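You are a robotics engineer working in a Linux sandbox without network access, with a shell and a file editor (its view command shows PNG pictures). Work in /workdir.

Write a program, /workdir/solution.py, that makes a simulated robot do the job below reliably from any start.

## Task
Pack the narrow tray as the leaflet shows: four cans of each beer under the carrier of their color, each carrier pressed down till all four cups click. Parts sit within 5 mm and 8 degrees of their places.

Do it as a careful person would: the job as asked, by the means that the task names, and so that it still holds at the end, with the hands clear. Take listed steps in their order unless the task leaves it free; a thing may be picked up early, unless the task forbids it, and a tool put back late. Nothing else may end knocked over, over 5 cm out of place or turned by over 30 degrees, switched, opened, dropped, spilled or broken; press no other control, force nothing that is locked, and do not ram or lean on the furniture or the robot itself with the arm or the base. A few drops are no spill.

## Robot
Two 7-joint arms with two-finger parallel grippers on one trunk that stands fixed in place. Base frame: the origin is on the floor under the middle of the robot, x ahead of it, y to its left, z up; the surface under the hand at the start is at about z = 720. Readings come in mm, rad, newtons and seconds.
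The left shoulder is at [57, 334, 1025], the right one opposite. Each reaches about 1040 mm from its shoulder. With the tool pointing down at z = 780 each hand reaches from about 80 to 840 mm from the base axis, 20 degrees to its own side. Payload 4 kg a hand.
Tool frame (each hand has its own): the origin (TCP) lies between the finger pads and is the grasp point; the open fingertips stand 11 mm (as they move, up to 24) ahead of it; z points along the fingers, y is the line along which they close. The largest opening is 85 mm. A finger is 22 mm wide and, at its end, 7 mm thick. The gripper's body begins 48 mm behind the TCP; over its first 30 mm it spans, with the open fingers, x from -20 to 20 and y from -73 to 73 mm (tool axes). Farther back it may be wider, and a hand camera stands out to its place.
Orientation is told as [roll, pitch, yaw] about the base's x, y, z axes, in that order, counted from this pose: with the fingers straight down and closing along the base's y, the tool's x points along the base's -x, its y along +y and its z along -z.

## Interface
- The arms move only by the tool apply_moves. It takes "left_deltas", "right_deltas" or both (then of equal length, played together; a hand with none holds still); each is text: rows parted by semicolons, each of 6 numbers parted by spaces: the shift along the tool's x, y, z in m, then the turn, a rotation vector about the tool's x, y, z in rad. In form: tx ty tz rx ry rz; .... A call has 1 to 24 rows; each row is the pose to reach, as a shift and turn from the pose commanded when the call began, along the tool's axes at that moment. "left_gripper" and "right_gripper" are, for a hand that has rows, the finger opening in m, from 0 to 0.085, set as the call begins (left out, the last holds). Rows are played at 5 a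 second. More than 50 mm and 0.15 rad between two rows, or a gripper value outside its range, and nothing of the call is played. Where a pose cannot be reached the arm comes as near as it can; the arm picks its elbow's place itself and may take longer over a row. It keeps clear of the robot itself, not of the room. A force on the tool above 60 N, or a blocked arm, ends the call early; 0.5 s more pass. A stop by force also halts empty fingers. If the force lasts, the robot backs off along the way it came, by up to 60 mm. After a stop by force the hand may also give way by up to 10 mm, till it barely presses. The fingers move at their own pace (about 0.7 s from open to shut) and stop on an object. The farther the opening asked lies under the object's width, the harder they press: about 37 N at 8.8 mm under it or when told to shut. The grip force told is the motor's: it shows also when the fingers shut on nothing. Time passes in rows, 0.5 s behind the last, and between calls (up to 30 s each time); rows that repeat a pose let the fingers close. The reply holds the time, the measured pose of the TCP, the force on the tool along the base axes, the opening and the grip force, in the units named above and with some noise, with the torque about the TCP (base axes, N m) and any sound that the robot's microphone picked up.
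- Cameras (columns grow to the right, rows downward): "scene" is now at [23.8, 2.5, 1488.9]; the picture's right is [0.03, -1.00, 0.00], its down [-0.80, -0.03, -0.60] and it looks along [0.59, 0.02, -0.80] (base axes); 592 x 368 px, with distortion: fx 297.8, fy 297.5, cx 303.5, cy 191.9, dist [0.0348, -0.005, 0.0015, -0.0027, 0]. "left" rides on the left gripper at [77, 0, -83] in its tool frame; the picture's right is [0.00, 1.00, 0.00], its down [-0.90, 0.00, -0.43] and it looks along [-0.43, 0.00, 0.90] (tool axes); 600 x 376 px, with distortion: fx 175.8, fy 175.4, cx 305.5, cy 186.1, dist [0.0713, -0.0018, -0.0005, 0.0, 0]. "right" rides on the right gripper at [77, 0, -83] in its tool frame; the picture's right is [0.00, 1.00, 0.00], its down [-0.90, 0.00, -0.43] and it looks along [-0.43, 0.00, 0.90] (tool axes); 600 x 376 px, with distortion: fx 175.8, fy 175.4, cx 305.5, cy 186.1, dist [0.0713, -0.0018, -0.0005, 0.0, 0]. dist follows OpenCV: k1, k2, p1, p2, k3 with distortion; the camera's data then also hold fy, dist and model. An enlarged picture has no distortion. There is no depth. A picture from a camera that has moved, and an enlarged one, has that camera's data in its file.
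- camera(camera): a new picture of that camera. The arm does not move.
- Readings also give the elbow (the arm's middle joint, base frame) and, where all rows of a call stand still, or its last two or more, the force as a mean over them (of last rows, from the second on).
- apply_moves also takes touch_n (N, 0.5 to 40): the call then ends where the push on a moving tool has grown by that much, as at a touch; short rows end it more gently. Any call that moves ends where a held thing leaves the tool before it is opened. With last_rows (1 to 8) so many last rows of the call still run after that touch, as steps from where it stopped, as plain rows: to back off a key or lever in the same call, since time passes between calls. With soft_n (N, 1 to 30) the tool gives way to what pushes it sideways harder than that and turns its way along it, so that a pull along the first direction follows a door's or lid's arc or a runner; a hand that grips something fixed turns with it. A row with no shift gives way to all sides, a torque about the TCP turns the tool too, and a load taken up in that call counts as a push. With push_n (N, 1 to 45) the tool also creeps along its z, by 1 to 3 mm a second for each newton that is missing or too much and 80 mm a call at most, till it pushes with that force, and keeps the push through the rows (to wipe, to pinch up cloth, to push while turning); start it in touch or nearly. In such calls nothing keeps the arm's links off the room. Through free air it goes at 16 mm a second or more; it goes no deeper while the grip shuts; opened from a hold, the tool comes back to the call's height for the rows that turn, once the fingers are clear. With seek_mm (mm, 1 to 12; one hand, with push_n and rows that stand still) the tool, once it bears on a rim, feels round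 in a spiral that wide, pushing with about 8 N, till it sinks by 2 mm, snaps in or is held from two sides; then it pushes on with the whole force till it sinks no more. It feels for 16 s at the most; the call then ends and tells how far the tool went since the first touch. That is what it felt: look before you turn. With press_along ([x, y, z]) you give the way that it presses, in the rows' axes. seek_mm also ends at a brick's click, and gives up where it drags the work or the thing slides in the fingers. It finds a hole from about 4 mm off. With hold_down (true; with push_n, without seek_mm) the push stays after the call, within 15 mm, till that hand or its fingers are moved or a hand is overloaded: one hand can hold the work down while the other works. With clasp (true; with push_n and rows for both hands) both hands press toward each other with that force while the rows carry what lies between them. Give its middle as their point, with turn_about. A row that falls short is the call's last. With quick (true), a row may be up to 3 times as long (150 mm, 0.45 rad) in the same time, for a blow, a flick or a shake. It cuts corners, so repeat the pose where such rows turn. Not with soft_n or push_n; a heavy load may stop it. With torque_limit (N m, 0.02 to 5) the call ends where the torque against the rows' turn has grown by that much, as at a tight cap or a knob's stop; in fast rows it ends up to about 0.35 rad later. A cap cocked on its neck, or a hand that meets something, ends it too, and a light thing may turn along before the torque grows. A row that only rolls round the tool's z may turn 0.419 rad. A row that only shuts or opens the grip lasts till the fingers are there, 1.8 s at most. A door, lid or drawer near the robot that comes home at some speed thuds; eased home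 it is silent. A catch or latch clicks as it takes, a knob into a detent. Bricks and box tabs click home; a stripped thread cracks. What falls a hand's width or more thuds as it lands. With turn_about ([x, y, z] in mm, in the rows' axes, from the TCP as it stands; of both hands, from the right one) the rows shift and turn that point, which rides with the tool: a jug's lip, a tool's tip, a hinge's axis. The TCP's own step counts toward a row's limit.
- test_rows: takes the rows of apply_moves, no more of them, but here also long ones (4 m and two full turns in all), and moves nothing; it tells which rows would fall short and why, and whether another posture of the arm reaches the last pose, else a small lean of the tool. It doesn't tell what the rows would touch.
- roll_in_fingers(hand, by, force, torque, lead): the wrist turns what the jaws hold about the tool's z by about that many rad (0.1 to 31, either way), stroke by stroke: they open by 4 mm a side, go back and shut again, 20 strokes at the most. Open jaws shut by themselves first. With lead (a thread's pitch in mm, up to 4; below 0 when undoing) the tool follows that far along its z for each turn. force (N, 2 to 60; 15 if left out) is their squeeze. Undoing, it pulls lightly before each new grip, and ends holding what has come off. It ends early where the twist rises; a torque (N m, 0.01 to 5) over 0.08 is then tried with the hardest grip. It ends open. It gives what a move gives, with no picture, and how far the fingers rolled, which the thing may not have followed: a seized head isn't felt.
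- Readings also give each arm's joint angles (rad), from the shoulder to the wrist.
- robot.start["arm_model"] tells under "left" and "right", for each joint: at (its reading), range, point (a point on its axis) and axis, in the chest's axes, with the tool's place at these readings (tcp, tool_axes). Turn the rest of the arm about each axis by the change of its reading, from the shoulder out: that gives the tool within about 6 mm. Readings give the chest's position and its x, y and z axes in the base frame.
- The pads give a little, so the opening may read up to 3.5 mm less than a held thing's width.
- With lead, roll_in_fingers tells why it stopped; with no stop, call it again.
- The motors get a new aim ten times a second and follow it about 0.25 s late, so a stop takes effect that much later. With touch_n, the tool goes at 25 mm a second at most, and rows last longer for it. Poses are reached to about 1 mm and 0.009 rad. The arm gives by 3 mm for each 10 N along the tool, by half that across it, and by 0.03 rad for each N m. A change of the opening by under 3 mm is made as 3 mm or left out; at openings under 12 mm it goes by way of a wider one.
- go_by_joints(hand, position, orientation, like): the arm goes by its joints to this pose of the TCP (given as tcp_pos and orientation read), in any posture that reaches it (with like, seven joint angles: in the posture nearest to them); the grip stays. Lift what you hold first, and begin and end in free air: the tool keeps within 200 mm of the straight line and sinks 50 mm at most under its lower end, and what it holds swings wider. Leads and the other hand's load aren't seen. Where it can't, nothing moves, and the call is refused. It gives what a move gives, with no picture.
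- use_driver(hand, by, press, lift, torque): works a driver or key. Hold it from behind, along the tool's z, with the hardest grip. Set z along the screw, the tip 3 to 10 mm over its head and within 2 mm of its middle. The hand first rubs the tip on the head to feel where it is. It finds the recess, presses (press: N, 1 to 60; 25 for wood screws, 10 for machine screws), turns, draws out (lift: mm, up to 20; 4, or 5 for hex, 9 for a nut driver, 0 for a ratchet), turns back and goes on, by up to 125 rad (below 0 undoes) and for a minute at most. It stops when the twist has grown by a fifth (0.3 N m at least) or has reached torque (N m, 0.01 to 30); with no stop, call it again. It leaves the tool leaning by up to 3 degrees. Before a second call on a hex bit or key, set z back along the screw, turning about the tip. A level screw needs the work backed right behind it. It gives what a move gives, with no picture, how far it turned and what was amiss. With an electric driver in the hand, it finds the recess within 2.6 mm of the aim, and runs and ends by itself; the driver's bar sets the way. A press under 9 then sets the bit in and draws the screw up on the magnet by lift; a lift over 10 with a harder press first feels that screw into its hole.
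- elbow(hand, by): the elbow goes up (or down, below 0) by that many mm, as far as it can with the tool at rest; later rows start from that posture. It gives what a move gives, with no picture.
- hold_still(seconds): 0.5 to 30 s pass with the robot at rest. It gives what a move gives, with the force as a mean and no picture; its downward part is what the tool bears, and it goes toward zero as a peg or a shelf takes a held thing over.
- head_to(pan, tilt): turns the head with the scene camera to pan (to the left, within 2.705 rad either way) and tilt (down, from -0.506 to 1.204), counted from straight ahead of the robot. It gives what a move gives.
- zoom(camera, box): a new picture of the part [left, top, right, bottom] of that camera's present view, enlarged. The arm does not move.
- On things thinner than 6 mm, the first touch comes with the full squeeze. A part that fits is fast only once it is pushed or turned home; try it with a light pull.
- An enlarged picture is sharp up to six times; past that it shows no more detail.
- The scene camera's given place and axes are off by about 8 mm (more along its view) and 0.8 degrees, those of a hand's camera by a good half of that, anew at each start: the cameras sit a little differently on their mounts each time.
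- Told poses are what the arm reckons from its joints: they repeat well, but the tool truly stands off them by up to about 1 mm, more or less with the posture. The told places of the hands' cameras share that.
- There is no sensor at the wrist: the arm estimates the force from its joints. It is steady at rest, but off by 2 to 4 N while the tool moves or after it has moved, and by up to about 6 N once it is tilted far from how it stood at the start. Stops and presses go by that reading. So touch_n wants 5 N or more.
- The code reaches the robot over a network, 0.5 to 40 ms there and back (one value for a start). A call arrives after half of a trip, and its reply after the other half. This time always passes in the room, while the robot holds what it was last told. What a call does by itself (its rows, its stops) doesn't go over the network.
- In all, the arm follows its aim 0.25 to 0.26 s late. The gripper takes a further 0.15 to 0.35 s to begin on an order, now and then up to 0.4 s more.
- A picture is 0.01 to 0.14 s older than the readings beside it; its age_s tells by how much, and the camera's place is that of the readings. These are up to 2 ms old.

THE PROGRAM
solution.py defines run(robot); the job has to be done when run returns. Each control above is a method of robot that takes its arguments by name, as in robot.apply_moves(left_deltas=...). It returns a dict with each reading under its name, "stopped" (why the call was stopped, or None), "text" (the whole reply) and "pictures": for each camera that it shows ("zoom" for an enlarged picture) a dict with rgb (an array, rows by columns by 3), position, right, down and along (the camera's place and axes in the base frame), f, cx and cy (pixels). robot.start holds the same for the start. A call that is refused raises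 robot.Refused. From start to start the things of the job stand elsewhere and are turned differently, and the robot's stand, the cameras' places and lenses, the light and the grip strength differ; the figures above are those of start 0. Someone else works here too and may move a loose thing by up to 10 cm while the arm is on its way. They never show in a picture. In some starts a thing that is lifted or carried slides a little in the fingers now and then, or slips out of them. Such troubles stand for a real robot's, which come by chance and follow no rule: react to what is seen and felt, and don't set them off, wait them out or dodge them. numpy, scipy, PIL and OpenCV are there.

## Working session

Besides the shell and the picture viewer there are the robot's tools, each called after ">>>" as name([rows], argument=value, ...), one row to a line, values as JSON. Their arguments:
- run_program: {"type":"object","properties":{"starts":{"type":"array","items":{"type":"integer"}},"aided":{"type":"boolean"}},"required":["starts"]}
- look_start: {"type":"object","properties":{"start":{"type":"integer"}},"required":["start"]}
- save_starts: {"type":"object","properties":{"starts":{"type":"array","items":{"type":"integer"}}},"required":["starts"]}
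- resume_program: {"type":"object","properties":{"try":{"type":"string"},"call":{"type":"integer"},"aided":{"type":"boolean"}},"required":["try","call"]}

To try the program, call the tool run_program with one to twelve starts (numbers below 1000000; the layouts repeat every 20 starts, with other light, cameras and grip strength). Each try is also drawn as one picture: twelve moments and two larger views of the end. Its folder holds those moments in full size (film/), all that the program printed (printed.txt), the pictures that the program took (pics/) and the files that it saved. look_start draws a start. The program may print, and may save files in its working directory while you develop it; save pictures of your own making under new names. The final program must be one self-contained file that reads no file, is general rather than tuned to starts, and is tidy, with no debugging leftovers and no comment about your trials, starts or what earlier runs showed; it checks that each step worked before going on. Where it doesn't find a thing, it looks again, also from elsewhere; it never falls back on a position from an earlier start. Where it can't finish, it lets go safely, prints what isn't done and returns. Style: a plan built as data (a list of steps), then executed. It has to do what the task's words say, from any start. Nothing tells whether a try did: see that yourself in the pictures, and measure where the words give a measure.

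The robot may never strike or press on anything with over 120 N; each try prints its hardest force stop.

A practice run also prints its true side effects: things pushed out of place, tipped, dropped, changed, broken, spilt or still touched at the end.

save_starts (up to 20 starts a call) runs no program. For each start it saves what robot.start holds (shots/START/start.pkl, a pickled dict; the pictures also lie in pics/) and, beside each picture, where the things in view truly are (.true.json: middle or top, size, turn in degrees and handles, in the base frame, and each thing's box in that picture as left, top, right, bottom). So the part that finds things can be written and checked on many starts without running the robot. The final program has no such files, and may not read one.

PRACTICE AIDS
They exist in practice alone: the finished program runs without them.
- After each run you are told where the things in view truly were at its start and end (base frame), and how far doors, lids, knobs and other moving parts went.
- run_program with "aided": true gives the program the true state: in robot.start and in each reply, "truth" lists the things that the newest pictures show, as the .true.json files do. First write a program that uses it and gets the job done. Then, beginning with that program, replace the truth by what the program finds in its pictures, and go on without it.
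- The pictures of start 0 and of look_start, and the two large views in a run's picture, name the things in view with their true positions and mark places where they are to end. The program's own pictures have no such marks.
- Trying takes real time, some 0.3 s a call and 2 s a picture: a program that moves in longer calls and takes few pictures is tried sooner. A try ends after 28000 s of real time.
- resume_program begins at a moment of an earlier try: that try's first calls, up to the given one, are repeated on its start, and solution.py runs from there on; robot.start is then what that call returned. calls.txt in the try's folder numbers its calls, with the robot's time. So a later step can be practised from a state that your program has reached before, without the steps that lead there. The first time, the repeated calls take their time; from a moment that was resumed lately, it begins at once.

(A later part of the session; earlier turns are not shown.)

View /workdir/runs/031_start64/film.png

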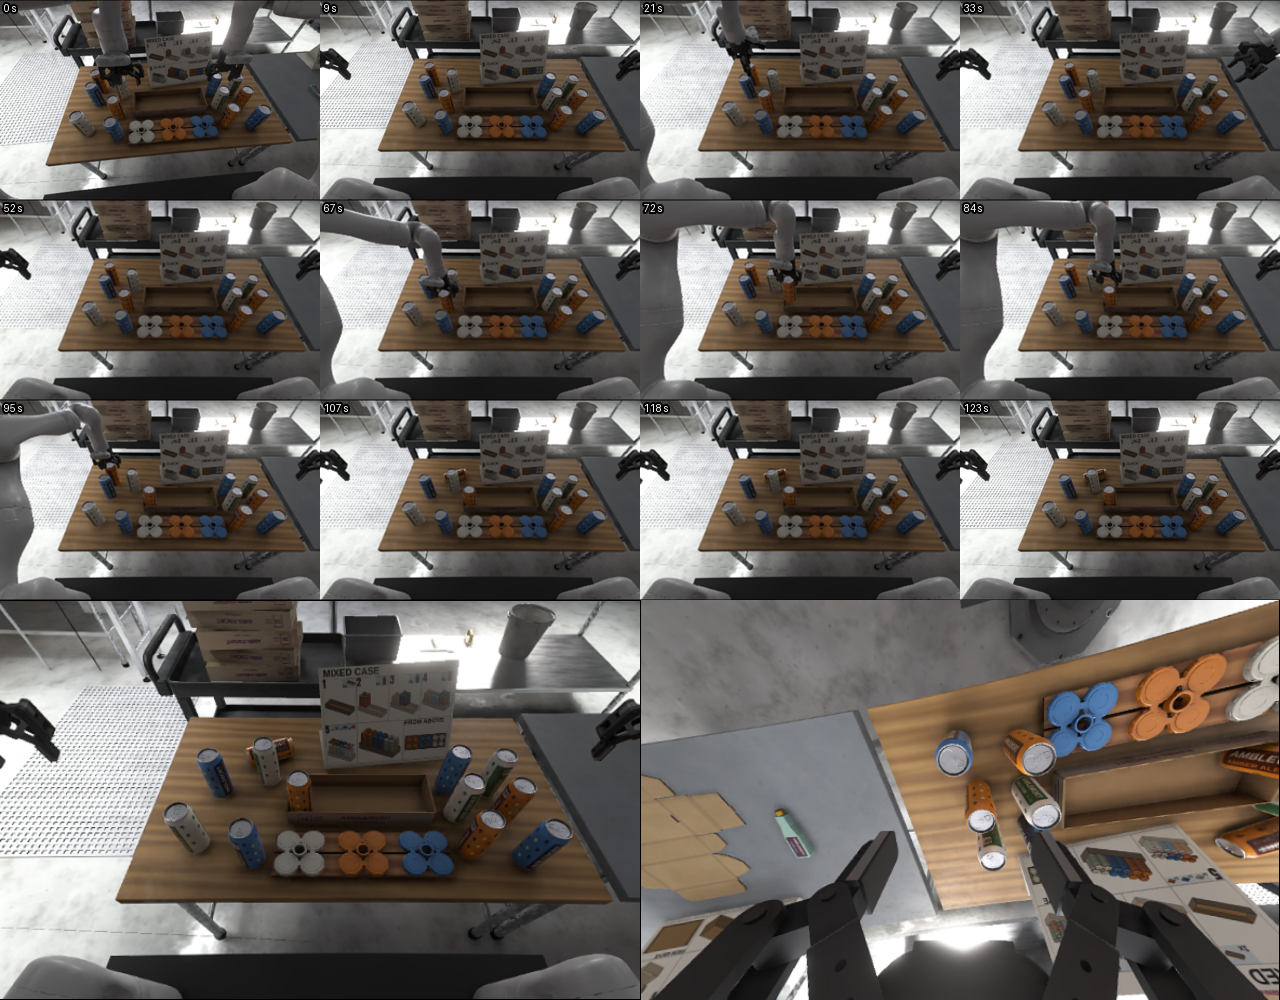

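```bash
cd /workdir/dev && cat p0_head.py p1_view.py p2_lid.py p3_tray.py
```

```text
"""Pack a mixed case: twelve cans into the tray as the leaflet shows, then a carrier on each four.

Lengths are in mm and angles in rad, in the robot's base frame unless told otherwise.
"""
import itertools
import math
from dataclasses import dataclass, replace
from typing import Callable

import cv2
import numpy as np
from scipy import ndimage, sparse
from scipy.optimize import least_squares
from scipy.sparse.csgraph import dijkstra
from scipy.spatial.transform import Rotation

BEERS = ("orange", "blue", "white")        # from left to right, as the leaflet shows them
CAN_RADIUS, CAN_HEIGHT = 33.0, 156.5
RIM_RADIUS, PANEL_RADIUS, PANEL_DEPTH = 25.65, 23.15, 4.1
TRAY_INSIDE = np.array([68.5, 202.4])      # half sizes, across and along
TRAY_WALLS = np.array([3.0, 5.5])
TRAY_HEIGHT, TRAY_FLOOR, PITCH = 59.2, 3.0, 67.0
CUP_RADIUS, CUP_SHOULDER, SKIRT_RADIUS, SKIRT_DEPTH = 30.3, 1.0, 31.5, 10.0
DISC_RADIUS, RING_BORE, RING_RADIUS, RING_HEIGHT = 24.0, 13.4, 17.8, 12.1
CUP_OVER_LID, CLICK_TRAVEL = 4.6, 1.4      # a cup's top over its can's lid, and how far it sinks
RACK_SIZE, RACK_CUP_HEIGHT = np.array([66.0, 242.0]), 31.0
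CORNERS = np.array([[1, 1], [-1, 1], [-1, -1], [1, -1]]) * PITCH / 2
UP = np.array([0.0, 0.0, 1.0])


def unit(angle):
    return np.stack([np.cos(angle), np.sin(angle)], -1)


def lifted(xy, z):
    xy = np.asarray(xy, float)
    return np.concatenate([xy[..., :2], np.broadcast_to(z, xy.shape[:-1])[..., None]], -1)


def norm(v):
    return np.linalg.norm(v, axis=-1)


def turned(xy, angle):
    c, s = math.cos(angle), math.sin(angle)
    return np.asarray(xy, float) @ np.array([[c, s], [-s, c]])


def bearing(v):
    return math.atan2(v[1], v[0])


def wrapped(angle, period=2 * math.pi):
    return (angle + period / 2) % period - period / 2


@dataclass
class Frame:
    """The place and turn of a thing that lies level."""
    centre: np.ndarray
    yaw: float

    def to_base(self, xy):
        return self.centre[:2] + turned(xy, self.yaw)

    def to_own(self, xy):
        return turned(np.asarray(xy)[..., :2] - self.centre[:2], -self.yaw)

    def outside(self, xy, half_sizes):
        """How far points lie outside a box of these half sizes; below zero if they are inside."""
        return (np.abs(self.to_own(xy)) - half_sizes).max(-1)



def fitted_frame(owns, points, z):
    """The frame in which the points lie most nearly at the places `owns`."""
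    owns, points = np.asarray(owns), np.asarray(points)[:, :2]
    products = (owns - owns.mean(0)).T @ (points - points.mean(0))
    yaw = math.atan2(products[0, 1] - products[1, 0], np.trace(products))
    return Frame(lifted(points.mean(0) - turned(owns.mean(0), yaw), z), yaw)

# ---------------------------------------------------------------- pictures

class View:
    """A picture with its camera; `mount` is the camera's shift and turn from its told place."""

    def __init__(self, picture, mount=np.zeros(6)):
        self.rgb = np.asarray(picture["rgb"], np.float32)
        self.size = np.array(self.rgb.shape[1::-1])
        self.told_place = np.array(picture["position"], float)
        self.told_axes = Rotation.from_matrix(
            np.array([picture["right"], picture["down"], picture["along"]], float).T).as_matrix()
        self.focal = np.array([picture["f"], picture.get("fy", picture["f"])], float)
        self.centre = np.array([picture["cx"], picture["cy"]], float)
        self.dist = np.array(picture.get("dist", np.zeros(5)), float)
        self.gripper = None
        self.remount(mount)

    def remount(self, mount):
        self.place = self.told_place + self.told_axes @ mount[:3]
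        self.axes = self.told_axes @ Rotation.from_rotvec(mount[3:]).as_matrix()

    def project(self, points):
        local = (np.asarray(points, float) - self.place) @ self.axes
        depth = np.maximum(local[..., 2], 1e-3)
        x, y = np.clip(local[..., 0] / depth, -3, 3), np.clip(local[..., 1] / depth, -3, 3)
        k1, k2, p1, p2, k3 = self.dist
        r = x * x + y * y
        gain = 1 + r * (k1 + r * (k2 + r * k3))
        bent = np.stack([x * gain + 2 * p1 * x * y + p2 * (r + 2 * x * x),
                         y * gain + p1 * (r + 2 * y * y) + 2 * p2 * x * y], -1)
        return np.where(r[..., None] < 6, bent * self.focal + self.centre, -1e4)

    def shows(self, points, border=2):
        pixels = self.project(points)
        return np.all((pixels >= border) & (pixels <= self.size - 1 - border), -1)

    def sees(self, points, lids=()):
        """Which points are in the picture, hidden neither by the cans under these lids nor by the
        camera's own gripper."""
        clear, rays = self.shows(points, 4), self.place - points
        for lid in lids:
            ends = np.clip((lid[2] - np.array([[CAN_HEIGHT], [0]]) - points[:, 2]) / rays[:, 2], 0, 1)
            along = ((lid - points)[:, :2] * rays[:, :2]).sum(1) / np.maximum(norm(rays[:, :2]) ** 2, 1e-6)
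            nearest = points + np.clip(along, *ends)[:, None] * rays
            clear &= (norm((nearest - lid)[:, :2]) > CAN_RADIUS + 1.5) | (points[:, 2] > lid[2] - 10)
        if self.gripper:
            place, axes, boxes = self.gripper
            starts, rays = (points - place) @ axes, rays @ axes + 1e-9
            for box in boxes:
                cuts = (box[:, None] + np.array([-3, 3])[:, None, None] - starts) / rays
                clear &= np.maximum(cuts.min(0).max(1), 0) > np.minimum(cuts.max(0).min(1), 1)
        return clear

    def colours(self, points):
        pixels = self.project(points).astype(np.float32)
        grid = pixels.reshape(-1, pixels.shape[-2], 2)
        found = cv2.remap(self.rgb, grid, None, cv2.INTER_CUBIC, borderMode=cv2.BORDER_REPLICATE)
        return np.clip(found, 0, 255).reshape(pixels.shape[:-1] + (3,))

    def grain(self, point):
        """The mm that one pixel covers at this point."""
        return ((point - self.place) @ self.axes[:, 2]) / self.focal[0]

    def at_height(self, point, z):
        """The point at height z that lies on the same line of sight."""
        return self.place + (point - self.place) * (z - self.place[2]) / (point[..., 2:] - self.place[2])


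def level_grid(low, high, step, z):
    xs, ys = np.arange(low[0], high[0], step), np.arange(low[1], high[1], step)
    return lifted(np.stack(np.meshgrid(xs, ys, indexing="ij"), -1), z)


def peaks(score, spacing, least, most):
    found = np.argwhere((score == ndimage.maximum_filter(score, spacing)) & (score > least))
    return sorted(map(tuple, found), key=lambda at: -score[at])[:most]


def crest(profiles):
    """For each row the place of its highest value, to a fraction of a sample, and that value."""
    rows = np.arange(len(profiles))
    at = np.clip(profiles.argmax(1), 1, profiles.shape[1] - 2)
    left, mid, right = profiles[rows, at - 1], profiles[rows, at], profiles[rows, at + 1]
    bend = np.minimum(left - 2 * mid + right, -1e-9)
    return at + np.clip(0.5 * (left - right) / bend, -1, 1), mid


def robust_solve(design, values, weights, scale):
    """Weighted least squares that drops outliers; gives the solution and the residuals."""
    trust = weights
    for width in (3.0, 2.0, 1.5, 1.0, 1.0, 1.0):
        root = np.sqrt(trust)
        solution = np.linalg.lstsq(design * root[:, None], values * root, rcond=None)[0]
        residuals = values - design @ solution
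        trust = weights / (1 + (residuals / (width * scale)) ** 2) ** 2
    return solution, residuals


def circle_votes(image, valid, step, radii):
    """How well the edges round each pixel line up with circles of these radii (1 at best)."""
    smooth = cv2.GaussianBlur(np.log(image + 12), (0, 0), 0.8)
    down, across = cv2.Sobel(smooth, cv2.CV_32F, 0, 1), cv2.Sobel(smooth, cv2.CV_32F, 1, 0)
    power = (down ** 2 + across ** 2).sum(-1) + 0.15
    stretch = (down ** 2 - across ** 2).sum(-1) / power * valid
    shear = (2 * down * across).sum(-1) / power * valid
    reach = int(radii[1] / step) + 1
    i, j = np.mgrid[-reach:reach + 1, -reach:reach + 1]
    ring = (np.hypot(i, j) * step >= radii[0]) & (np.hypot(i, j) * step <= radii[1])
    ring, twice = ring / ring.sum(), 2 * np.arctan2(j, i)
    return (cv2.filter2D(stretch, -1, ring * np.cos(twice), borderType=cv2.BORDER_CONSTANT)
            + cv2.filter2D(shear, -1, ring * np.sin(twice), borderType=cv2.BORDER_CONSTANT))


def warmth(rgb):
    return math.log((rgb[0] + 4) / (rgb[2] + 4))


def colour_name(rgb, least_orange):
    return "orange" if warmth(rgb) > least_orange else "blue" if warmth(rgb) < -0.25 else "white"


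def trial_grid(*axes):
    """All combinations of the (reach, step) ranges, one row each."""
    ranges = [np.arange(-int(reach / step), int(reach / step) + 1) * step for reach, step in axes]
    return np.stack(np.meshgrid(*ranges), -1).reshape(-1, len(axes))


@dataclass
class Edges:
    """Points on a model's level edges. Along `normals` it gets brighter (sign 1), darker (-1) or
    just changes (0); `design` tells how far each point moves that way with each parameter."""
    points: np.ndarray
    normals: np.ndarray
    signs: np.ndarray
    design: np.ndarray
    visible: np.ndarray


def match_edges(view, edges, trials, blur, contrast):
    """The change of parameters that lays the edges on the picture's, and which of them are there."""
    points, normals, signs, design = (part[edges.visible] for part in
                                      (edges.points, edges.normals, edges.signs, edges.design))
    found = np.zeros(len(edges.points), bool)
    if len(points) < 20:
        return np.zeros(design.shape[1]), found
    expected, step = trials @ design.T, blur / 3
    count = int((np.abs(expected).max() + 5 * blur) / step)
    offsets = np.arange(-count, count + 1) * step
    samples = points[:, None] + lifted(normals, 0.0)[:, None] * offsets[None, :, None]
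    colours = view.colours(samples)
    slope = ndimage.gaussian_filter1d(colours, 3, axis=1, order=1) * 3
    response = np.where(signs[:, None] == 0, np.sqrt((slope ** 2).mean(-1)), slope.mean(-1) * signs[:, None])
    level = ndimage.gaussian_filter1d(colours.mean(-1), 6, axis=1) + 12
    inside = view.shows(samples, 4)
    strongest = ndimage.maximum_filter1d(np.abs(response), 15, axis=1) + 1e-6
    vote = np.tanh(strongest / level / (2 * contrast)) * response / strongest * inside
    rows = np.arange(len(points))
    columns = np.rint(expected / step).astype(int) + count
    change = trials[vote[rows, columns].sum(1).argmax()]
    for _ in range(2):
        middle = np.clip(np.rint(design @ change / step).astype(int) + count, 5, 2 * count - 5)
        at, strength = crest(response[rows[:, None], middle[:, None] + np.arange(-5, 6)])
        weights = np.clip(strength / level[rows, middle] / (2 * contrast), 0, 1)
        weights *= inside[rows, middle] & (np.abs(at - 5) < 4.5)
        misses = (middle + at - 5 - count) * step - design @ change
        more, residuals = robust_solve(np.r_[design, 0.3 * np.eye(len(change))], np.r_[misses, 0 * change],
                                       np.r_[weights, np.ones(len(change))], 0.8 * blur)
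        change = change + more
    found[edges.visible] = (np.abs(residuals[:len(points)]) < 0.8 * blur) & (weights > 0.5)
    return change, found


def joined(parts):
    return Edges(*(np.concatenate([getattr(part, name) for part in parts])
                   for name in ("points", "normals", "signs", "design", "visible")))


def rigid_design(points, normals, centre, arm):
    """Edge motion for a shift in x, a shift in y and a turn that moves a point at `arm` by 1 mm."""
    levers = (points - centre)[:, :2] / arm
    return np.c_[normals, levers[:, 0] * normals[:, 1] - levers[:, 1] * normals[:, 0]]


# ---------------------------------------------------------------- cans

@dataclass
class Lid:
    centre: np.ndarray
    scale: float
    share: float
    colour: str


def lid_edges(view, centre, scale=1.0, spread=0.0):
    """The two circles that bound the dark band between a lid's rim and its sunken panel, and the
    band's apparent width; the parameters are x, y, the radius and a widening of the band."""
    ways = np.tile(unit(np.linspace(0, 2 * math.pi, 60, endpoint=False)), (2, 1))
    signs = np.repeat([1.0, -1.0], 60)
    radii = np.where(signs > 0, RIM_RADIUS, PANEL_RADIUS)
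    points = lifted(centre[:2] + ways * (radii * scale + signs * spread)[:, None],
                    centre[2] - PANEL_DEPTH * scale * (signs < 0))
    away = (centre[:2] - view.place[:2]) / max(view.place[2] - centre[2], 1.0)
    band = RIM_RADIUS - PANEL_RADIUS + PANEL_DEPTH * ways @ away
    plain = band > max(0.6, 0.9 * view.grain(centre))
    return Edges(points, ways, signs, np.c_[ways, radii / RIM_RADIUS, signs], plain), band


def fit_lid(view, guess, search=4.0):
    """The lid near `guess`, or None. It is taken to lie at the guess's height; its `scale` is over
    1 if it is nearer than that."""
    centre, scale, spread = np.array(guess, float), 1.0, 0.0
    blur, step = max(0.45, 0.9 * view.grain(centre)), max(0.7, search / 12)
    for trials in (trial_grid((search, step), (search, step), (2.1, 0.7), (0, 1)), np.zeros((1, 4))):
        edges, band = lid_edges(view, centre, scale, spread)
        wanted = edges.visible
        edges.visible = wanted & view.shows(edges.points, 4)
        change, found = match_edges(view, edges, trials, blur, 0.03)
        centre[:2] += change[:2]
        scale, spread = scale + change[2] / RIM_RADIUS, spread + change[3]
    ways, share = edges.normals, found.sum() / max(wanted.sum(), 1)
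    if share < 0.6 or abs(scale - 1) > 0.12 or abs(spread) > 1.5 * blur:
        return None
    wide = wanted & (band >= np.median(band))
    panel = np.median(view.colours(lifted(centre[:2] + ways[wide] * 18.5 * scale, centre[2] - PANEL_DEPTH)), 0)
    groove = np.median(view.colours(lifted(centre[:2] + ways[wide] * 24.3 * scale, centre[2] - 2)))
    if abs(warmth(panel)) > 0.45 or groove > 0.8 * panel.mean():
        return None
    facing = ways[band <= np.percentile(band, 35)]
    shoulder = view.colours(lifted(centre[:2] + facing * 30.5 * scale, centre[2] - 12))
    return Lid(centre, scale, share, colour_name(np.median(shoulder, 0), 0.6))


def find_lids(view, low, high, z, least_share=0.8):
    """All lids of standing cans that the view shows within a box of the table."""
    step = 1.5
    grid = level_grid(low, high, step, z)
    valid = view.shows(grid).astype(np.float32)
    votes = circle_votes(view.colours(grid), valid, step, (22.0, 28.0))
    lids = []
    for at in peaks(votes * valid, 15, 0.22, 40):
        lid = fit_lid(view, grid[at], 6.0)
        if lid and lid.share > least_share and all(norm(lid.centre - other.centre) > 40 for other in lids):
            lids.append(lid)
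    return lids


def lid_drop(view, centre, most=26.0):
    """How far straight below `centre` a close view shows a lid; None if it shows none there."""
    across, fits = unit(bearing(centre - view.place) + math.pi / 2), []
    for drop in np.arange(0.0, most, 4.0):
        for trials in (trial_grid((2.5, 0.25), (0.5, 0.25), (0, 1)), np.zeros((1, 3))):
            edges = lid_edges(view, centre - drop * UP)[0]
            rays = view.place - edges.points
            edges.design = np.c_[(rays[:, :2] * edges.normals).sum(1) / rays[:, 2], edges.normals @ across, edges.signs]
            edges.signs = np.maximum(edges.signs, 0)
            edges.visible &= view.shows(edges.points, 4)
            change, found = match_edges(view, edges, trials, 0.5, 0.02)
            drop += change[0]
        fits.append((found.sum() / max(edges.visible.sum(), 40), drop))
    share, drop = max(fits)
    debug("lid_drop", share, drop)
    return drop if share > 0.45 else None

# ---------------------------------------------------------------- tray

def tray_edges(view, tray):
    """The inner and outer edges of the tray's rim, which is brighter than the wall seen below it."""
    parts = []
    for axis in (0, 1):
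        runs = np.arange(6 - TRAY_INSIDE[1 - axis], TRAY_INSIDE[1 - axis] - 5, (5.0, 2.5)[axis])
        for side in (1, -1):
            for outward in (1, -1):
                own = np.zeros((len(runs), 2))
                own[:, axis] = side * (TRAY_INSIDE[axis] + TRAY_WALLS[axis] * (outward > 0))
                own[:, 1 - axis] = runs
                points = lifted(tray.to_base(own), tray.centre[2])
                normals = np.tile(turned(np.eye(2)[axis] * side * outward, tray.yaw), (len(runs), 1))
                slope = ((view.place - points)[:, :2] * normals).sum(1) / (view.place[2] - tray.centre[2])
                design = rigid_design(points, normals, tray.centre, 200.0)
                parts.append(Edges(points, normals, -1.0 * (slope > 0.06), design, np.ones(len(runs), bool)))
    return joined(parts)


def fit_tray(view, guess, lids, packed=(), search=4.0):
    """Fits the tray's rim, together with the `packed` lids (given in the tray's own axes), where
    the cans under `lids` don't hide it. Gives the tray and the share of its edges that is there."""
    tray, share = guess, 0.0
    blur = max(0.6, 0.9 * view.grain(guess.centre))
    step = max(0.8, search / 8)
    for trials in (trial_grid(*[(search, step)] * 3), trial_grid(*[(1.0, 0.5)] * 3)):
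        parts = [tray_edges(view, tray)]
        for own in packed:
            lid = lifted(tray.to_base(own), tray.centre[2] - TRAY_HEIGHT + TRAY_FLOOR + CAN_HEIGHT)
            parts.append(lid_edges(view, lid)[0])
            parts[-1].design = rigid_design(parts[-1].points, parts[-1].normals, tray.centre, 200.0)
        edges = joined(parts)
        edges.visible &= view.sees(edges.points, lids)
        change, found = match_edges(view, edges, trials, blur, 0.015)
        tray = Frame(tray.centre + [*change[:2], 0], tray.yaw + change[2] / 200)
        sure, ends = edges.visible & (edges.signs != 0), np.abs(edges.normals @ unit(tray.yaw)) < 0.7
        share = min(found[part].sum() / max(part.sum(), 30) for part in (sure & ends, sure & ~ends))
    return tray, share


def follow_cans(tray, packed, lids):
    """Where the tray lies if the `packed` cans (in its own axes) have moved with it to some of the lids."""
    first = packed[0]
    span, lids, options = max((own - first for own in packed), key=norm), np.array(lids)[:, :2], [(np.inf, tray)]
    for a, b in itertools.permutations(lids, 2):
        yaw = wrapped(bearing(b - a) - bearing(span))
        moved = Frame(lifted(a - turned(first, yaw), tray.centre[2]), yaw)
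        if abs(yaw - tray.yaw) < 0.7:
            options.append((np.minimum(norm(moved.to_base(packed)[:, None] - lids).min(1), 10).sum(), moved))
    return min(options, key=lambda option: option[0])[1]


def find_tray(view, low, high, z, lids):
    """The place within a box of the table that looks most like the tray's rim."""
    step = 2.0
    grid = level_grid(np.array(low) - (110, 230), np.array(high) + (110, 230), step, z)
    valid = view.sees(grid.reshape(-1, 3), lids).reshape(grid.shape[:2])
    light = cv2.GaussianBlur(np.log(view.colours(grid).mean(-1) + 12), (0, 0), 0.8)
    slopes = [np.tanh(slope / 0.05) * valid for slope in np.gradient(light)]
    middle, guesses = lifted((np.array(low) + high) / 2, z), []
    for yaw in np.radians(np.arange(-30, 30.1, 1.0)):
        edges = tray_edges(view, Frame(middle, yaw))
        cells = np.rint((edges.points - middle)[:, :2] / step).astype(int) + (90, 120)
        score = 0
        for axis, slope in enumerate(slopes):
            kernel = np.zeros((181, 241), np.float32)
            np.add.at(kernel, tuple(cells.T), edges.signs * edges.normals[:, axis])
            score = score + cv2.filter2D(slope, -1, kernel, borderType=cv2.BORDER_CONSTANT)
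        guesses += [(score[at], Frame(grid[at], yaw)) for at in peaks(score, 9, 0, 2)]
    guesses.sort(key=lambda guess: -guess[0])
    fits = [fit_tray(view, guess, lids, search=6.0) for _, guess in guesses[:5]]
    return max(fits, key=lambda fit: fit[1], default=(Frame(middle, 0.0), 0))[0]
```

```bash
cd /workdir/dev && cat p5_hand.py p6_cell.py
```

```text
# ---------------------------------------------------------------- hands

TOOL_DOWN = np.diag([-1.0, 1.0, -1.0])


class Setback(Exception):
    """A step didn't go as planned; it is tried again from a fresh look."""


@dataclass
class Pose:
    """A pose of the TCP; `tilt` leans the hand toward its camera, about the closing line."""
    place: np.ndarray
    yaw: float
    tilt: float = 0.0
    roll: float = 0.0

    @property
    def angles(self):
        return np.array([self.yaw, self.tilt, self.roll])

    @property
    def axes(self):
        return Rotation.from_euler("xyz", [self.roll, -self.tilt, self.yaw]).as_matrix() @ TOOL_DOWN

    def shifted(self, x=0.0, y=0.0, z=0.0):
        return replace(self, place=self.place + [x, y, z])

    def at(self, z):
        return replace(self, place=lifted(self.place, z))


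def fingertip(opening):
    """How far the fingertips stand ahead of the TCP."""
    return math.sqrt(57.15 ** 2 - (opening / 2 - 5.9) ** 2) - 33.0


def gripper_boxes(opening):
    """Pads, their backs, knuckles and links as (low corner, high corner) in the tool's axes."""
    tip, half = fingertip(opening), opening / 2
    finger = np.array([[[-11, half, tip - 38], [11, half + 7.5, tip]],
                       [[-8, half + 7, tip - 38], [8, half + 14.5, tip - 6]],
                       [[-19.5, half + 1, tip - 50], [19.5, half + 16, tip - 37]],
                       [[-14, half + 14, tip - 100], [14, half + 34, tip - 43]],
                       [[-19.5, 0, -85], [19.5, half + 8, min(-48, tip - 50)]]])
    return np.concatenate([finger, np.sort(finger * [1, -1, 1], 1)])


def gripper_outline(opening):
    """Points on the lower edges of the gripper and its camera."""
    boxes = np.r_[gripper_boxes(opening), [[[67, -16, -115], [98, 16, -83]]]]
    shares = np.stack(np.meshgrid([0, 0.5, 1], [0, 0.5, 1], [0.5, 1]), -1).reshape(-1, 3)
    return (boxes[:, :1] + shares * (boxes[:, 1:] - boxes[:, :1])).reshape(-1, 3)


def room(points, lids):
    """The least gap between the points and the standing cans under these lids."""
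    if not len(lids):
        return 100.0
    offsets = points[:, None] - np.asarray(lids)[None]
    radii = np.interp(offsets[..., 2], [-14, -4], [CAN_RADIUS, 27.5])
    return np.maximum(norm(offsets[..., :2]) - radii, offsets[..., 2]).min()


def zoom_box(view, points, least=100):
    """The part of the view that holds the points, as a box for an enlarged picture."""
    pixels = view.project(np.reshape(points, (-1, 3)))
    pixels = np.clip(pixels[pixels[:, 0] > -9e3] if (pixels[:, 0] > -9e3).any() else pixels, 0, view.size)
    shape = view.size / view.size[0]
    half = min(max(least, *(np.ptp(pixels, axis=0) / shape)), view.size[0]) * shape / 2
    middle = np.clip((pixels.min(0) + pixels.max(0)) / 2, half, view.size - half)
    return [int(value) for value in (*(middle - half), *(middle + half))]


def around(points, reach):
    return np.reshape(points, (-1, 1, 3)) + lifted(unit(np.arange(8) * math.pi / 4) * reach, 0.0)


class Hand:
    def __init__(self, robot, name):
        self.robot, self.name, self.side = robot, name, 1 if name == "left" else -1
        self.reply, self.load, self.snaps = robot.start, None, 0
        self.aim = self.measured_pose()
        joints = robot.start["arm_model"][name]
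        shoulder, elbow, wrist = np.array(joints["point"])[[1, 3, 5]]
        self.shoulder = shoulder + robot.start["chest position"]
        self.span, self.length = norm(elbow - shoulder) + norm(wrist - elbow), norm(joints["tcp"] - wrist)
        self.mount, self.bias = np.zeros(6), np.zeros(2)
        self.lens = View(robot.start["pictures"][name])
        place, axes = self.measured()
        self.lens_on_tool = (self.lens.place - place) @ axes, axes.T @ self.lens.axes

    def reading(self, what):
        return np.array(self.reply[f"{self.name}_{what}"], float)

    def measured_pose(self):
        roll, pitch, yaw = self.reading("orientation")
        return Pose(self.reading("tcp_pos"), wrapped(yaw - self.side * 1.4) + self.side * 1.4, -pitch, roll)

    def measured(self):
        here = self.measured_pose()
        return here.place, here.axes

    def to_base(self, point):
        place, axes = self.measured()
        return place + axes @ point

    def to_tool(self, point):
        place, axes = self.measured()
        return (point - place) @ axes

    def heading(self, place):
        return bearing(place - self.shoulder)

    def slack(self, pose):
        """How far, in mm, a pose lies within the arm's easy range."""
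        stretch = norm(pose.place - self.length * pose.axes[:, 2] - self.shoulder)
        turn = self.side * (pose.yaw - self.heading(pose.place))
        return min(self.span - 12 - stretch, stretch - 262, 200 * (turn + 0.45), 200 * (2.7 - turn))

    def rows(self, poses, step, turn):
        rows = []
        for a, b in zip([self.aim, *poses], poses):
            count = max(1, math.ceil(max(norm(b.place - a.place) / step, norm(b.angles - a.angles) / turn)))
            rows += [Pose(a.place + (b.place - a.place) * k, *a.angles + (b.angles - a.angles) * k)
                     for k in np.arange(1, count + 1) / count]
        return rows

    def deltas(self, rows):
        axes = self.aim.axes
        steps = [np.r_[(row.place - self.aim.place) @ axes / 1000, Rotation.from_matrix(axes.T @ row.axes).as_rotvec()]
                 for row in rows]
        return {f"{self.name}_deltas": "; ".join(" ".join(f"{value:.6f}" for value in step) for step in steps)}

    def reaches(self, *poses):
        return "fall short" not in self.robot.test_rows(**self.deltas(self.rows(poses, 500, 1.2)))["text"]

    def play(self, rows, opening=None, **options):
        """Plays the rows; gives the reason if they were stopped."""
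        if opening is not None:
            options[f"{self.name}_gripper"] = opening / 1000
        self.reply = self.robot.apply_moves(**self.deltas(rows), **options)
        self.snaps += str(self.reply.get("heard")).count("snap")
        debug_reply(self.reply)
        stopped, start, end, here = self.reply["stopped"], self.aim, rows[-1], self.measured_pose()
        self.aim = here if stopped else end
        if stopped and "lies on the row's line" in stopped:
            way = (end.place - start.place) / max(norm(end.place - start.place), 1e-6)
            self.aim = replace(end, place=start.place + way * ((here.place - start.place) @ way))
        return stopped

    def miss(self):
        """How far the tool is from its aim, a turn counted by what it does 100 mm away."""
        here = self.measured_pose()
        return max(norm(self.aim.place - here.place), 100 * norm(self.aim.angles - here.angles))

    def glide(self, rows, opening=None):
        for first in range(0, len(rows), 24):
            stopped = self.play(rows[first:first + 24], opening)
            if stopped:
                raise Setback(f"the {self.name} hand was stopped: {stopped}")

    def move(self, *poses, opening=None, step=40.0):
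        """Moves through free air, and reckons on from where the tool then stands."""
        for way in (poses, poses[-1:], poses[-1:]):
            self.glide(self.rows(way, step, 0.13) + [poses[-1]], opening)
            if self.miss() < 3.5:
                self.aim = replace(self.aim, place=self.reading("tcp_pos"))
                return
            debug("short", self.reading("tcp_pos") - poses[-1].place, self.miss(), self.measured_pose().angles - self.aim.angles, self.reading("joint angles"))
            self.glide([self.aim] * 3)
            self.aim = self.measured_pose()
        raise Setback(f"the {self.name} hand fell short of its aim")

    def swing_to(self, pose, joints):
        """Goes to a pose by the joints, in the posture nearest to the given one."""
        self.reply = self.robot.go_by_joints(hand=self.name, position=pose.place.tolist(),
                                             orientation=[0.0, -pose.tilt, pose.yaw], like=joints)
        self.aim = pose
        if self.reply["stopped"] or norm(self.reading("tcp_pos") - pose.place) > 5:
            self.aim = self.measured_pose()
            raise Setback(f"the {self.name} arm didn't get to its rest")

    def feel(self, pose, force, step=10.0):
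        """Moves slowly toward a pose; tells whether something was touched on the way."""
        rows = self.rows([pose], step, 0.1)
        for first in range(0, len(rows), 24):
            stopped = self.play(rows[first:first + 24], touch_n=force)
            if stopped and "as much as was asked" not in stopped:
                raise Setback(f"the {self.name} hand was stopped: {stopped}")
            if stopped:
                return True
        return False

    def grip(self, opening):
        self.play([self.aim] * 5, opening)
        return float(self.reading("grip_width"))

    def centre(self, point, xy, within=0.35):
        """Brings a point that rides with the tool over a place on the table."""
        for _ in range(3):
            miss = xy[:2] - self.to_base(point)[:2]
            if norm(miss) < within:
                break
            self.move(self.aim.shifted(*miss), step=10.0)

    def look(self, points=None):
        """A picture from the hand's camera, enlarged to the points if there are any."""
        place, axes = self.measured()
        if points is None:
            picture = self.robot.camera(camera=self.name)["pictures"][self.name]
        else:
            self.lens.told_place, self.lens.told_axes = place + axes @ self.lens_on_tool[0], axes @ self.lens_on_tool[1]
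            self.lens.remount(self.mount)
            picture = self.robot.zoom(camera=self.name, box=zoom_box(self.lens, points))["pictures"]["zoom"]
        view = View(picture, self.mount)
        view.gripper = place, axes, gripper_boxes(float(self.reading("grip_width")))
        return view


# ---------------------------------------------------------------- the workplace

NOMINAL_TABLE = 720.0
TABLE_LOW, TABLE_HIGH = np.array([170.0, -700.0]), np.array([920.0, 700.0])
LEAFLET_REACH = 335.0
EASY_JOINTS = [-1.3, 0.48, -1.4, 1.5, 0.47, 1.58, 2.65]


def adjust_cameras(sightings, mounts, z):
    """Finds the cameras' mounts and the lids' height for which all sightings of a lid agree."""
    places, owners = [], []
    for _, _, lid in sightings:
        gaps = [norm(lid.centre[:2] - place) for place in places]
        if min(gaps, default=1e9) > 40:
            places.append(lid.centre[:2])
        owners.append(int(np.argmin([norm(lid.centre[:2] - place) for place in places])))
    names = list(mounts)
    cameras = np.array([names.index(name) for name, _, _ in sightings])
    told_places = np.array([view.told_place for _, view, _ in sightings])
    told_axes = np.array([view.told_axes for _, view, _ in sightings])
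    rays = np.array([(lid.centre - view.place) @ view.axes for _, view, lid in sightings])
    leeway = np.r_[np.tile([8.0] * 3 + [0.015] * 3, 3), 10.0] / 0.3
    expected = np.r_[np.zeros(18), NOMINAL_TABLE + CAN_HEIGHT]

    def misses(values):
        own = values[:18].reshape(3, 6)[cameras]
        origins = told_places + np.einsum("nij,nj->ni", told_axes, own[:, :3])
        ways = np.einsum("nij,nj->ni", told_axes, Rotation.from_rotvec(own[:, 3:]).apply(rays))
        hits = origins + ways * ((values[18] - origins[:, 2]) / ways[:, 2])[:, None]
        return np.r_[(hits[:, :2] - values[19:].reshape(-1, 2)[owners]).ravel(), (values[:19] - expected) / leeway]

    values = np.r_[np.concatenate([mounts[name] for name in names]), z, np.ravel(places)]
    for loss, scale in (("soft_l1", 1.0), ("cauchy", 0.5)):
        values = least_squares(misses, values, loss=loss, f_scale=scale, x_scale="jac").x
    errors = norm(misses(values)[:-19].reshape(-1, 2))
    agreeing = {name: int((errors[cameras == i] < 1.0).sum()) for i, name in enumerate(names)}
    debug("adjust", len(errors), agreeing, "median", np.median(errors), "max", errors.max(), "z", values[18], values[:18].reshape(3, 6) * ([1] * 3 + [57.3] * 3))
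    return dict(zip(names, values[:18].reshape(3, 6))), values[18], agreeing


class Workplace:
    """The hands, the head camera and what was last seen of the cans and the tray."""

    def __init__(self, robot):
        self.robot = robot
        self.hands = [Hand(robot, "left"), Hand(robot, "right")]
        self.table, self.head_mount, self.head = NOMINAL_TABLE, np.zeros(6), None
        self.cans, self.carriers, self.tray, self.rack, self.stands = [], [], None, None, []
        self.calibrated, self.surveyed, self.snaps = False, False, [0, 0, 0]

    @property
    def lid_level(self):
        return self.table + CAN_HEIGHT

    def lids(self, without=None):
        return [can.centre for can in self.cans if can is not without]

    def in_tray(self, point):
        return self.tray is not None and bool(np.all(np.abs(self.tray.to_own(point)) < TRAY_INSIDE))

    def slot(self, column, row):
        """Where a packed can's lid belongs; columns count from the left, rows from the back."""
        return lifted(self.tray.to_base(np.array([0.5 - row, 2.5 - column]) * PITCH), self.lid_level + TRAY_FLOOR)

    def seated(self, column, row):
        """The can that stands rightly in a slot, or None. While a slot beside it is still to be
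        filled, it has to stand the more exactly."""
        beside = np.array([self.slot(column, 1 - row), self.slot(min(column + 1, 5), row)])
        tolerance = 5.0 if np.all(can_gaps(beside, self.lids()) < -50) else 3.0
        return next((can for can in self.cans if can.colour == BEERS[column // 2]
                     and norm(can.centre - self.slot(column, row)) < tolerance), None)

    def packed(self, without=None):
        """The cans that stand rightly in the tray."""
        cans = [self.seated(*slot) for slot in np.ndindex(6, 2)] if self.tray else []
        return [can for can in cans if can and can is not without]

    def in_tray_axes(self, cans):
        return [self.tray.to_own(can.centre) for can in cans]

    def bounds(self, *points):
        """The part of the table that is known from where things have stood on it."""
        known = np.array([point[:2] for point in (*self.stands, *points, *self.tray_outline())])
        return known.min(0) - (25, 45), known.max(0) + 45

    def near_leaflet(self, points, free=None):
        """Where a can might touch the leaflet behind the tray, given that the place `free` is free."""
        corners = self.tray.to_base(np.sign(CORNERS) * (TRAY_INSIDE + TRAY_WALLS))
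        behind, aside = corners[:, 0].max(), np.abs(points[..., 1] - self.rack.centre[1])
        reach = LEAFLET_REACH
        if free is not None and free[0] > behind:
            reach = min(reach, abs(free[1] - self.rack.centre[1]) - 3)
        return (points[..., 0] > behind) & (aside < reach)

    def rest_pose(self, hand):
        return Pose(np.array([400.0, hand.side * 500.0, self.table + 380]), hand.side * 0.2)

    def park(self, hand):
        """Brings an arm out of the head camera's way, in a posture with room to turn the wrist."""
        rest = self.rest_pose(hand)
        if norm(hand.aim.place - rest.place) > 5:
            if hand.aim.place[2] < self.lid_level + 55:
                hand.move(hand.aim.at(self.lid_level + 70), step=25.0)
            if hand.reaches(rest):
                hand.move(rest, step=48.0)
            elif hand.aim.place[2] < self.lid_level + 130:
                hand.move(hand.aim.at(self.lid_level + 140))
        if norm(hand.aim.place - rest.place) > 5 or np.abs(hand.reading("joint angles") - EASY_JOINTS).max() > 0.8:
            debug("swing", hand.name, hand.aim.place, hand.reading("joint angles"))
            hand.swing_to(rest, EASY_JOINTS)

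    def make_ready(self):
        for hand in self.hands:
            hand.move(hand.aim.at(self.rest_pose(hand).place[2]), opening=WIDE_OPEN)
            self.park(hand)
        self.robot.head_to(pan=0.0, tilt=0.96)
        self.head = View(self.robot.camera(camera="scene")["pictures"]["scene"])

    def overlook(self, points):
        """An enlarged picture of these points from the head camera."""
        self.head.remount(self.head_mount)
        return View(self.robot.zoom(camera="scene", box=zoom_box(self.head, points))["pictures"]["zoom"], self.head_mount)

    def sweep(self, z):
        """Enlarged pictures that cover the whole table, each with its box."""
        size = (TABLE_HIGH - TABLE_LOW) / (2, 3)
        for cell in np.ndindex(2, 3):
            low, high = TABLE_LOW + size * cell - 35, TABLE_LOW + size * cell + size + 35
            yield self.overlook(level_grid(low, high + 1, 20.0, z)), low, high

    def note_lids(self, found, view, low, high):
        """Adds the view's lids to those found; a lid in the tray stands higher by the tray's floor."""
        for lid in find_lids(view, low, high, self.lid_level):
            if self.in_tray(lid.centre):
                lid.centre = view.at_height(lid.centre, self.lid_level + TRAY_FLOOR)
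            if all(norm(lid.centre - other.centre) > 40 for other in found):
                found.append(lid)

    def calibration_poses(self, hand, middle):
        offset, lens_axes = hand.lens_on_tool
        for turn, tilt, distance in ((-0.45, 0, 240), (0.2, 0.45, 260), (0.8, 0, 300), (1.4, -0.4, 240),
                                     (1.6, 0.4, 260), (2.0, 0, 220), (2.55, 0, 280)):
            pose = Pose(middle, hand.heading(middle) + hand.side * turn, tilt)
            pose.place = middle - pose.axes @ (offset + distance * lens_axes[:, 2])
            if hand.slack(pose) > 0:
                yield pose

    def calibrate(self):
        """Looks at the standing cans from many sides to learn how each camera truly sits."""
        self.make_ready()
        self.cans = []
        for view, low, high in self.sweep(self.lid_level):
            self.note_lids(self.cans, view, low, high)
        views = []
        for hand in self.hands:
            own = np.array([lid for lid in self.lids() if hand.side * (lid[1] - np.mean(self.lids(), 0)[1]) > 0])
            if len(own) < 3:
                raise Setback(f"too few cans are seen on the {hand.name}")
            middle = own.mean(0)
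            nearest = own[np.argsort(norm(own - middle))[:5]]
            views.append(("scene", self.overlook(around(own, 50))))
            for pose in self.calibration_poses(hand, middle):
                if hand.reaches(pose):
                    hand.move(pose)
                    debug('cal pose', pose.place, pose.yaw, pose.tilt, hand.reading('joint angles'))
                    views.append((hand.name, hand.look(around(nearest, 40))))
            self.park(hand)
        mounts, z = {name: np.zeros(6) for name in ("left", "right", "scene")}, self.lid_level
        low, high = np.min(self.lids(), 0)[:2] - 70, np.max(self.lids(), 0)[:2] + 70
        for _ in range(2):
            sightings = [(name, view, lid) for name, view in views for lid in find_lids(view, low, high, z, 0.85)]
            mounts, z, agreeing = adjust_cameras(sightings, mounts, z)
            for name, view in views:
                view.remount(mounts[name])
        if min(agreeing.values()) < 7:
            raise Setback("the cameras' views of the cans don't agree")
        self.table, self.head_mount = z - CAN_HEIGHT, mounts["scene"]
        for hand in self.hands:
            hand.mount = mounts[hand.name]
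        self.calibrated = True
        debug("CAL", (self.table, self.head_mount.tolist(), [h.mount.tolist() for h in self.hands]))

    def tray_outline(self):
        corners = self.tray.to_base(np.sign(CORNERS) * (TRAY_INSIDE + 20))
        return np.r_[lifted(corners, self.tray.centre[2] - 15), lifted(corners, self.lid_level + 10)]

    def search_tray(self, packed):
        """Finds the tray anywhere on the table: by the cans in it, or by its rim while they are few."""
        rim, low, high = self.table + TRAY_HEIGHT, np.array([340.0, -260.0]), np.array([760.0, 260.0])
        view = self.overlook(level_grid(low - (80, 200), high + (80, 200), 20.0, rim))
        lids = [lid.centre for lid in find_lids(view, TABLE_LOW, TABLE_HIGH, self.lid_level + TRAY_FLOOR)]
        if len(packed) > 2 and len(lids) > 2:
            self.tray = follow_cans(self.tray, packed, lids)
        else:
            self.tray = find_tray(view, low, high, rim, lids)
            middle = self.tray.centre[:2]
            self.tray = find_tray(self.overlook(self.tray_outline()), middle - 40, middle + 40, rim, lids)

    def survey_tray(self):
        """Finds the tray anew, helped by the places of the packed cans in it; gives the cans seen in it."""
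        known, packed = self.tray, self.in_tray_axes(self.packed())
        for attempt, helping in enumerate((packed, packed, [])):
            if attempt or not known:
                self.search_tray(helping)
            outline, found = self.tray_outline(), []
            view = self.overlook(outline)
            self.note_lids(found, view, outline.min(0)[:2] - 60, outline.max(0)[:2] + 60)
            lids = [can.centre for can in found]
            shown = [own for own in helping if can_gaps(self.tray.to_base(own), lids) < 9 - 2 * CAN_RADIUS]
            tray, share = fit_tray(view, self.tray, lids, shown if len(shown) > len(helping) / 3 else helping, 8.0)
            debug("survey tray", tray.centre, math.degrees(tray.yaw), share)
            if share > 0.62:
                shift = norm(tray.centre - self.tray.centre) + abs(tray.yaw - self.tray.yaw) * TRAY_INSIDE[1]
                self.tray = tray if shift > 1.0 or not helping else self.tray
                debug("  packed", " ".join("%s%s" % (c.colour[0], (lambda o: o - (np.floor(o / PITCH) + 0.5) * PITCH)(self.tray.to_own(c.centre)).round(1)) for c in sorted(found, key=lambda c: -c.centre[1]) if self.in_tray(c.centre)))
                return [can for can in found if self.in_tray(can.centre)]
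            self.tray = known
        raise Setback("the tray isn't seen")

    def survey_cans(self):
        found = self.survey_tray()
        for side in (1, -1):
            loose = [lid for lid in self.lids() if not self.in_tray(lid) and side * self.tray.to_own(lid)[1] > 0]
            if loose:
                points = around(loose, 60).reshape(-1, 3)
                self.note_lids(found, self.overlook(points), points.min(0)[:2], points.max(0)[:2])
        if len(found) < 12:
            for view, low, high in self.sweep(self.lid_level):
                self.note_lids(found, view, low, high)
        self.cans = found
        self.stands += [lid for lid in self.lids() if not self.in_tray(lid)
                        and all(norm(lid - stand) > 20 for stand in self.stands)]
        debug("survey cans", len(found), " ".join("%s%s" % (c.colour[0], c.centre[:2].round()) for c in found if not self.in_tray(c.centre)))

    def survey_full_tray(self):
        """Follows the full tray, whose rim is mostly hidden, by the bare lids and the pressed cups."""
        outline, z = around(self.tray_outline(), 40).reshape(-1, 3), self.lid_level + TRAY_FLOOR
        tops = [lid.centre for lid in find_lids(self.overlook(outline), outline.min(0) - 60, outline.max(0) + 60, z)]
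        covered = []
        for carrier in self.carriers:
            if self.snaps[BEERS.index(carrier.colour)]:
                tops += list(self.head.at_height(carrier.to_base(lifted(CORNERS, 0.0)), z + CUP_OVER_LID - CLICK_TRAVEL))
            elif carrier.centre[2] > z:
                covered.append(carrier.colour)
        if len(tops) < 3:
            raise Setback("the packed cans aren't seen")
        owns, tops = np.array(self.in_tray_axes(self.cans)), lifted(tops, z)
        telling = [own for own, can in zip(owns, self.cans) if can.colour not in covered]
        for tray in (self.tray, follow_cans(self.tray, telling, tops)):
            gaps = norm(tray.to_base(owns)[:, None] - tops[:, :2])
            shown, nearest = gaps.min(1) < 6, tops[gaps.argmin(1)]
            if shown.sum() > max(2, 0.9 * len(tops)):
                self.tray = fitted_frame(owns[shown], nearest[shown], tray.centre[2])
                for can, own, top, seen in zip(self.cans, owns, nearest, shown):
                    can.centre = top if seen else lifted(self.tray.to_base(own), z)
                debug("survey full", self.tray.centre, math.degrees(self.tray.yaw), shown.sum(), " ".join("%s%s" % (c.colour[0], (lambda o: o - (np.floor(o / PITCH) + 0.5) * PITCH)(self.tray.to_own(c.centre)).round(1)) for c in sorted(self.cans, key=lambda c: -c.centre[1])))
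                return
        raise Setback("the packed cans don't stand as they did")

    def survey_carriers(self):
        """Finds the carriers in front of the tray and on top of the cans, level ones first."""
        found, middle = {}, self.tray.centre[:2]
        boxes = [(middle - (350, 400), middle + (-20, 400), self.table + RACK_CUP_HEIGHT)]
        if self.rack:
            boxes += [(middle - (180, 310), middle + (180, 310), self.lid_level + TRAY_FLOOR + CUP_OVER_LID)]
        views = [(self.overlook(level_grid(low, high, 20.0, z)), low, high, z) for low, high, z in boxes]
        for leans, view in itertools.product(((0.0,), (0.15, 0.3), (0.45, 0.6)), views):
            if sum(carrier.share > 0.72 for carrier in found.values()) < 3:
                for carrier in find_carriers(*view, self.lids(), leans):
                    found[carrier.colour] = max(carrier, found.get(carrier.colour, carrier), key=lambda fit: fit.share)
        self.carriers = list(found.values())
        debug("survey carriers", " ".join("%s%s yaw %.1f lean %.1f %.2f" % (c.colour[0], c.centre.round(1), math.degrees(c.yaw), math.degrees(c.lean), c.share) for c in self.carriers))
        if not self.rack:
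            if len(self.carriers) < 2:
                raise Setback("the carriers aren't seen")
            self.rack = Frame(np.mean([carrier.centre for carrier in self.carriers], 0), 0.0)

    def survey(self):
        """With the hands out of the way, finds the things on the table anew."""
        for hand in self.hands:
            self.park(hand)
        if len(self.packed()) == 12:
            self.survey_carriers()
            self.survey_full_tray()
        else:
            self.survey_cans()
            if not self.rack or len(self.packed()) == 12:
                self.survey_carriers()
        self.surveyed = True
```

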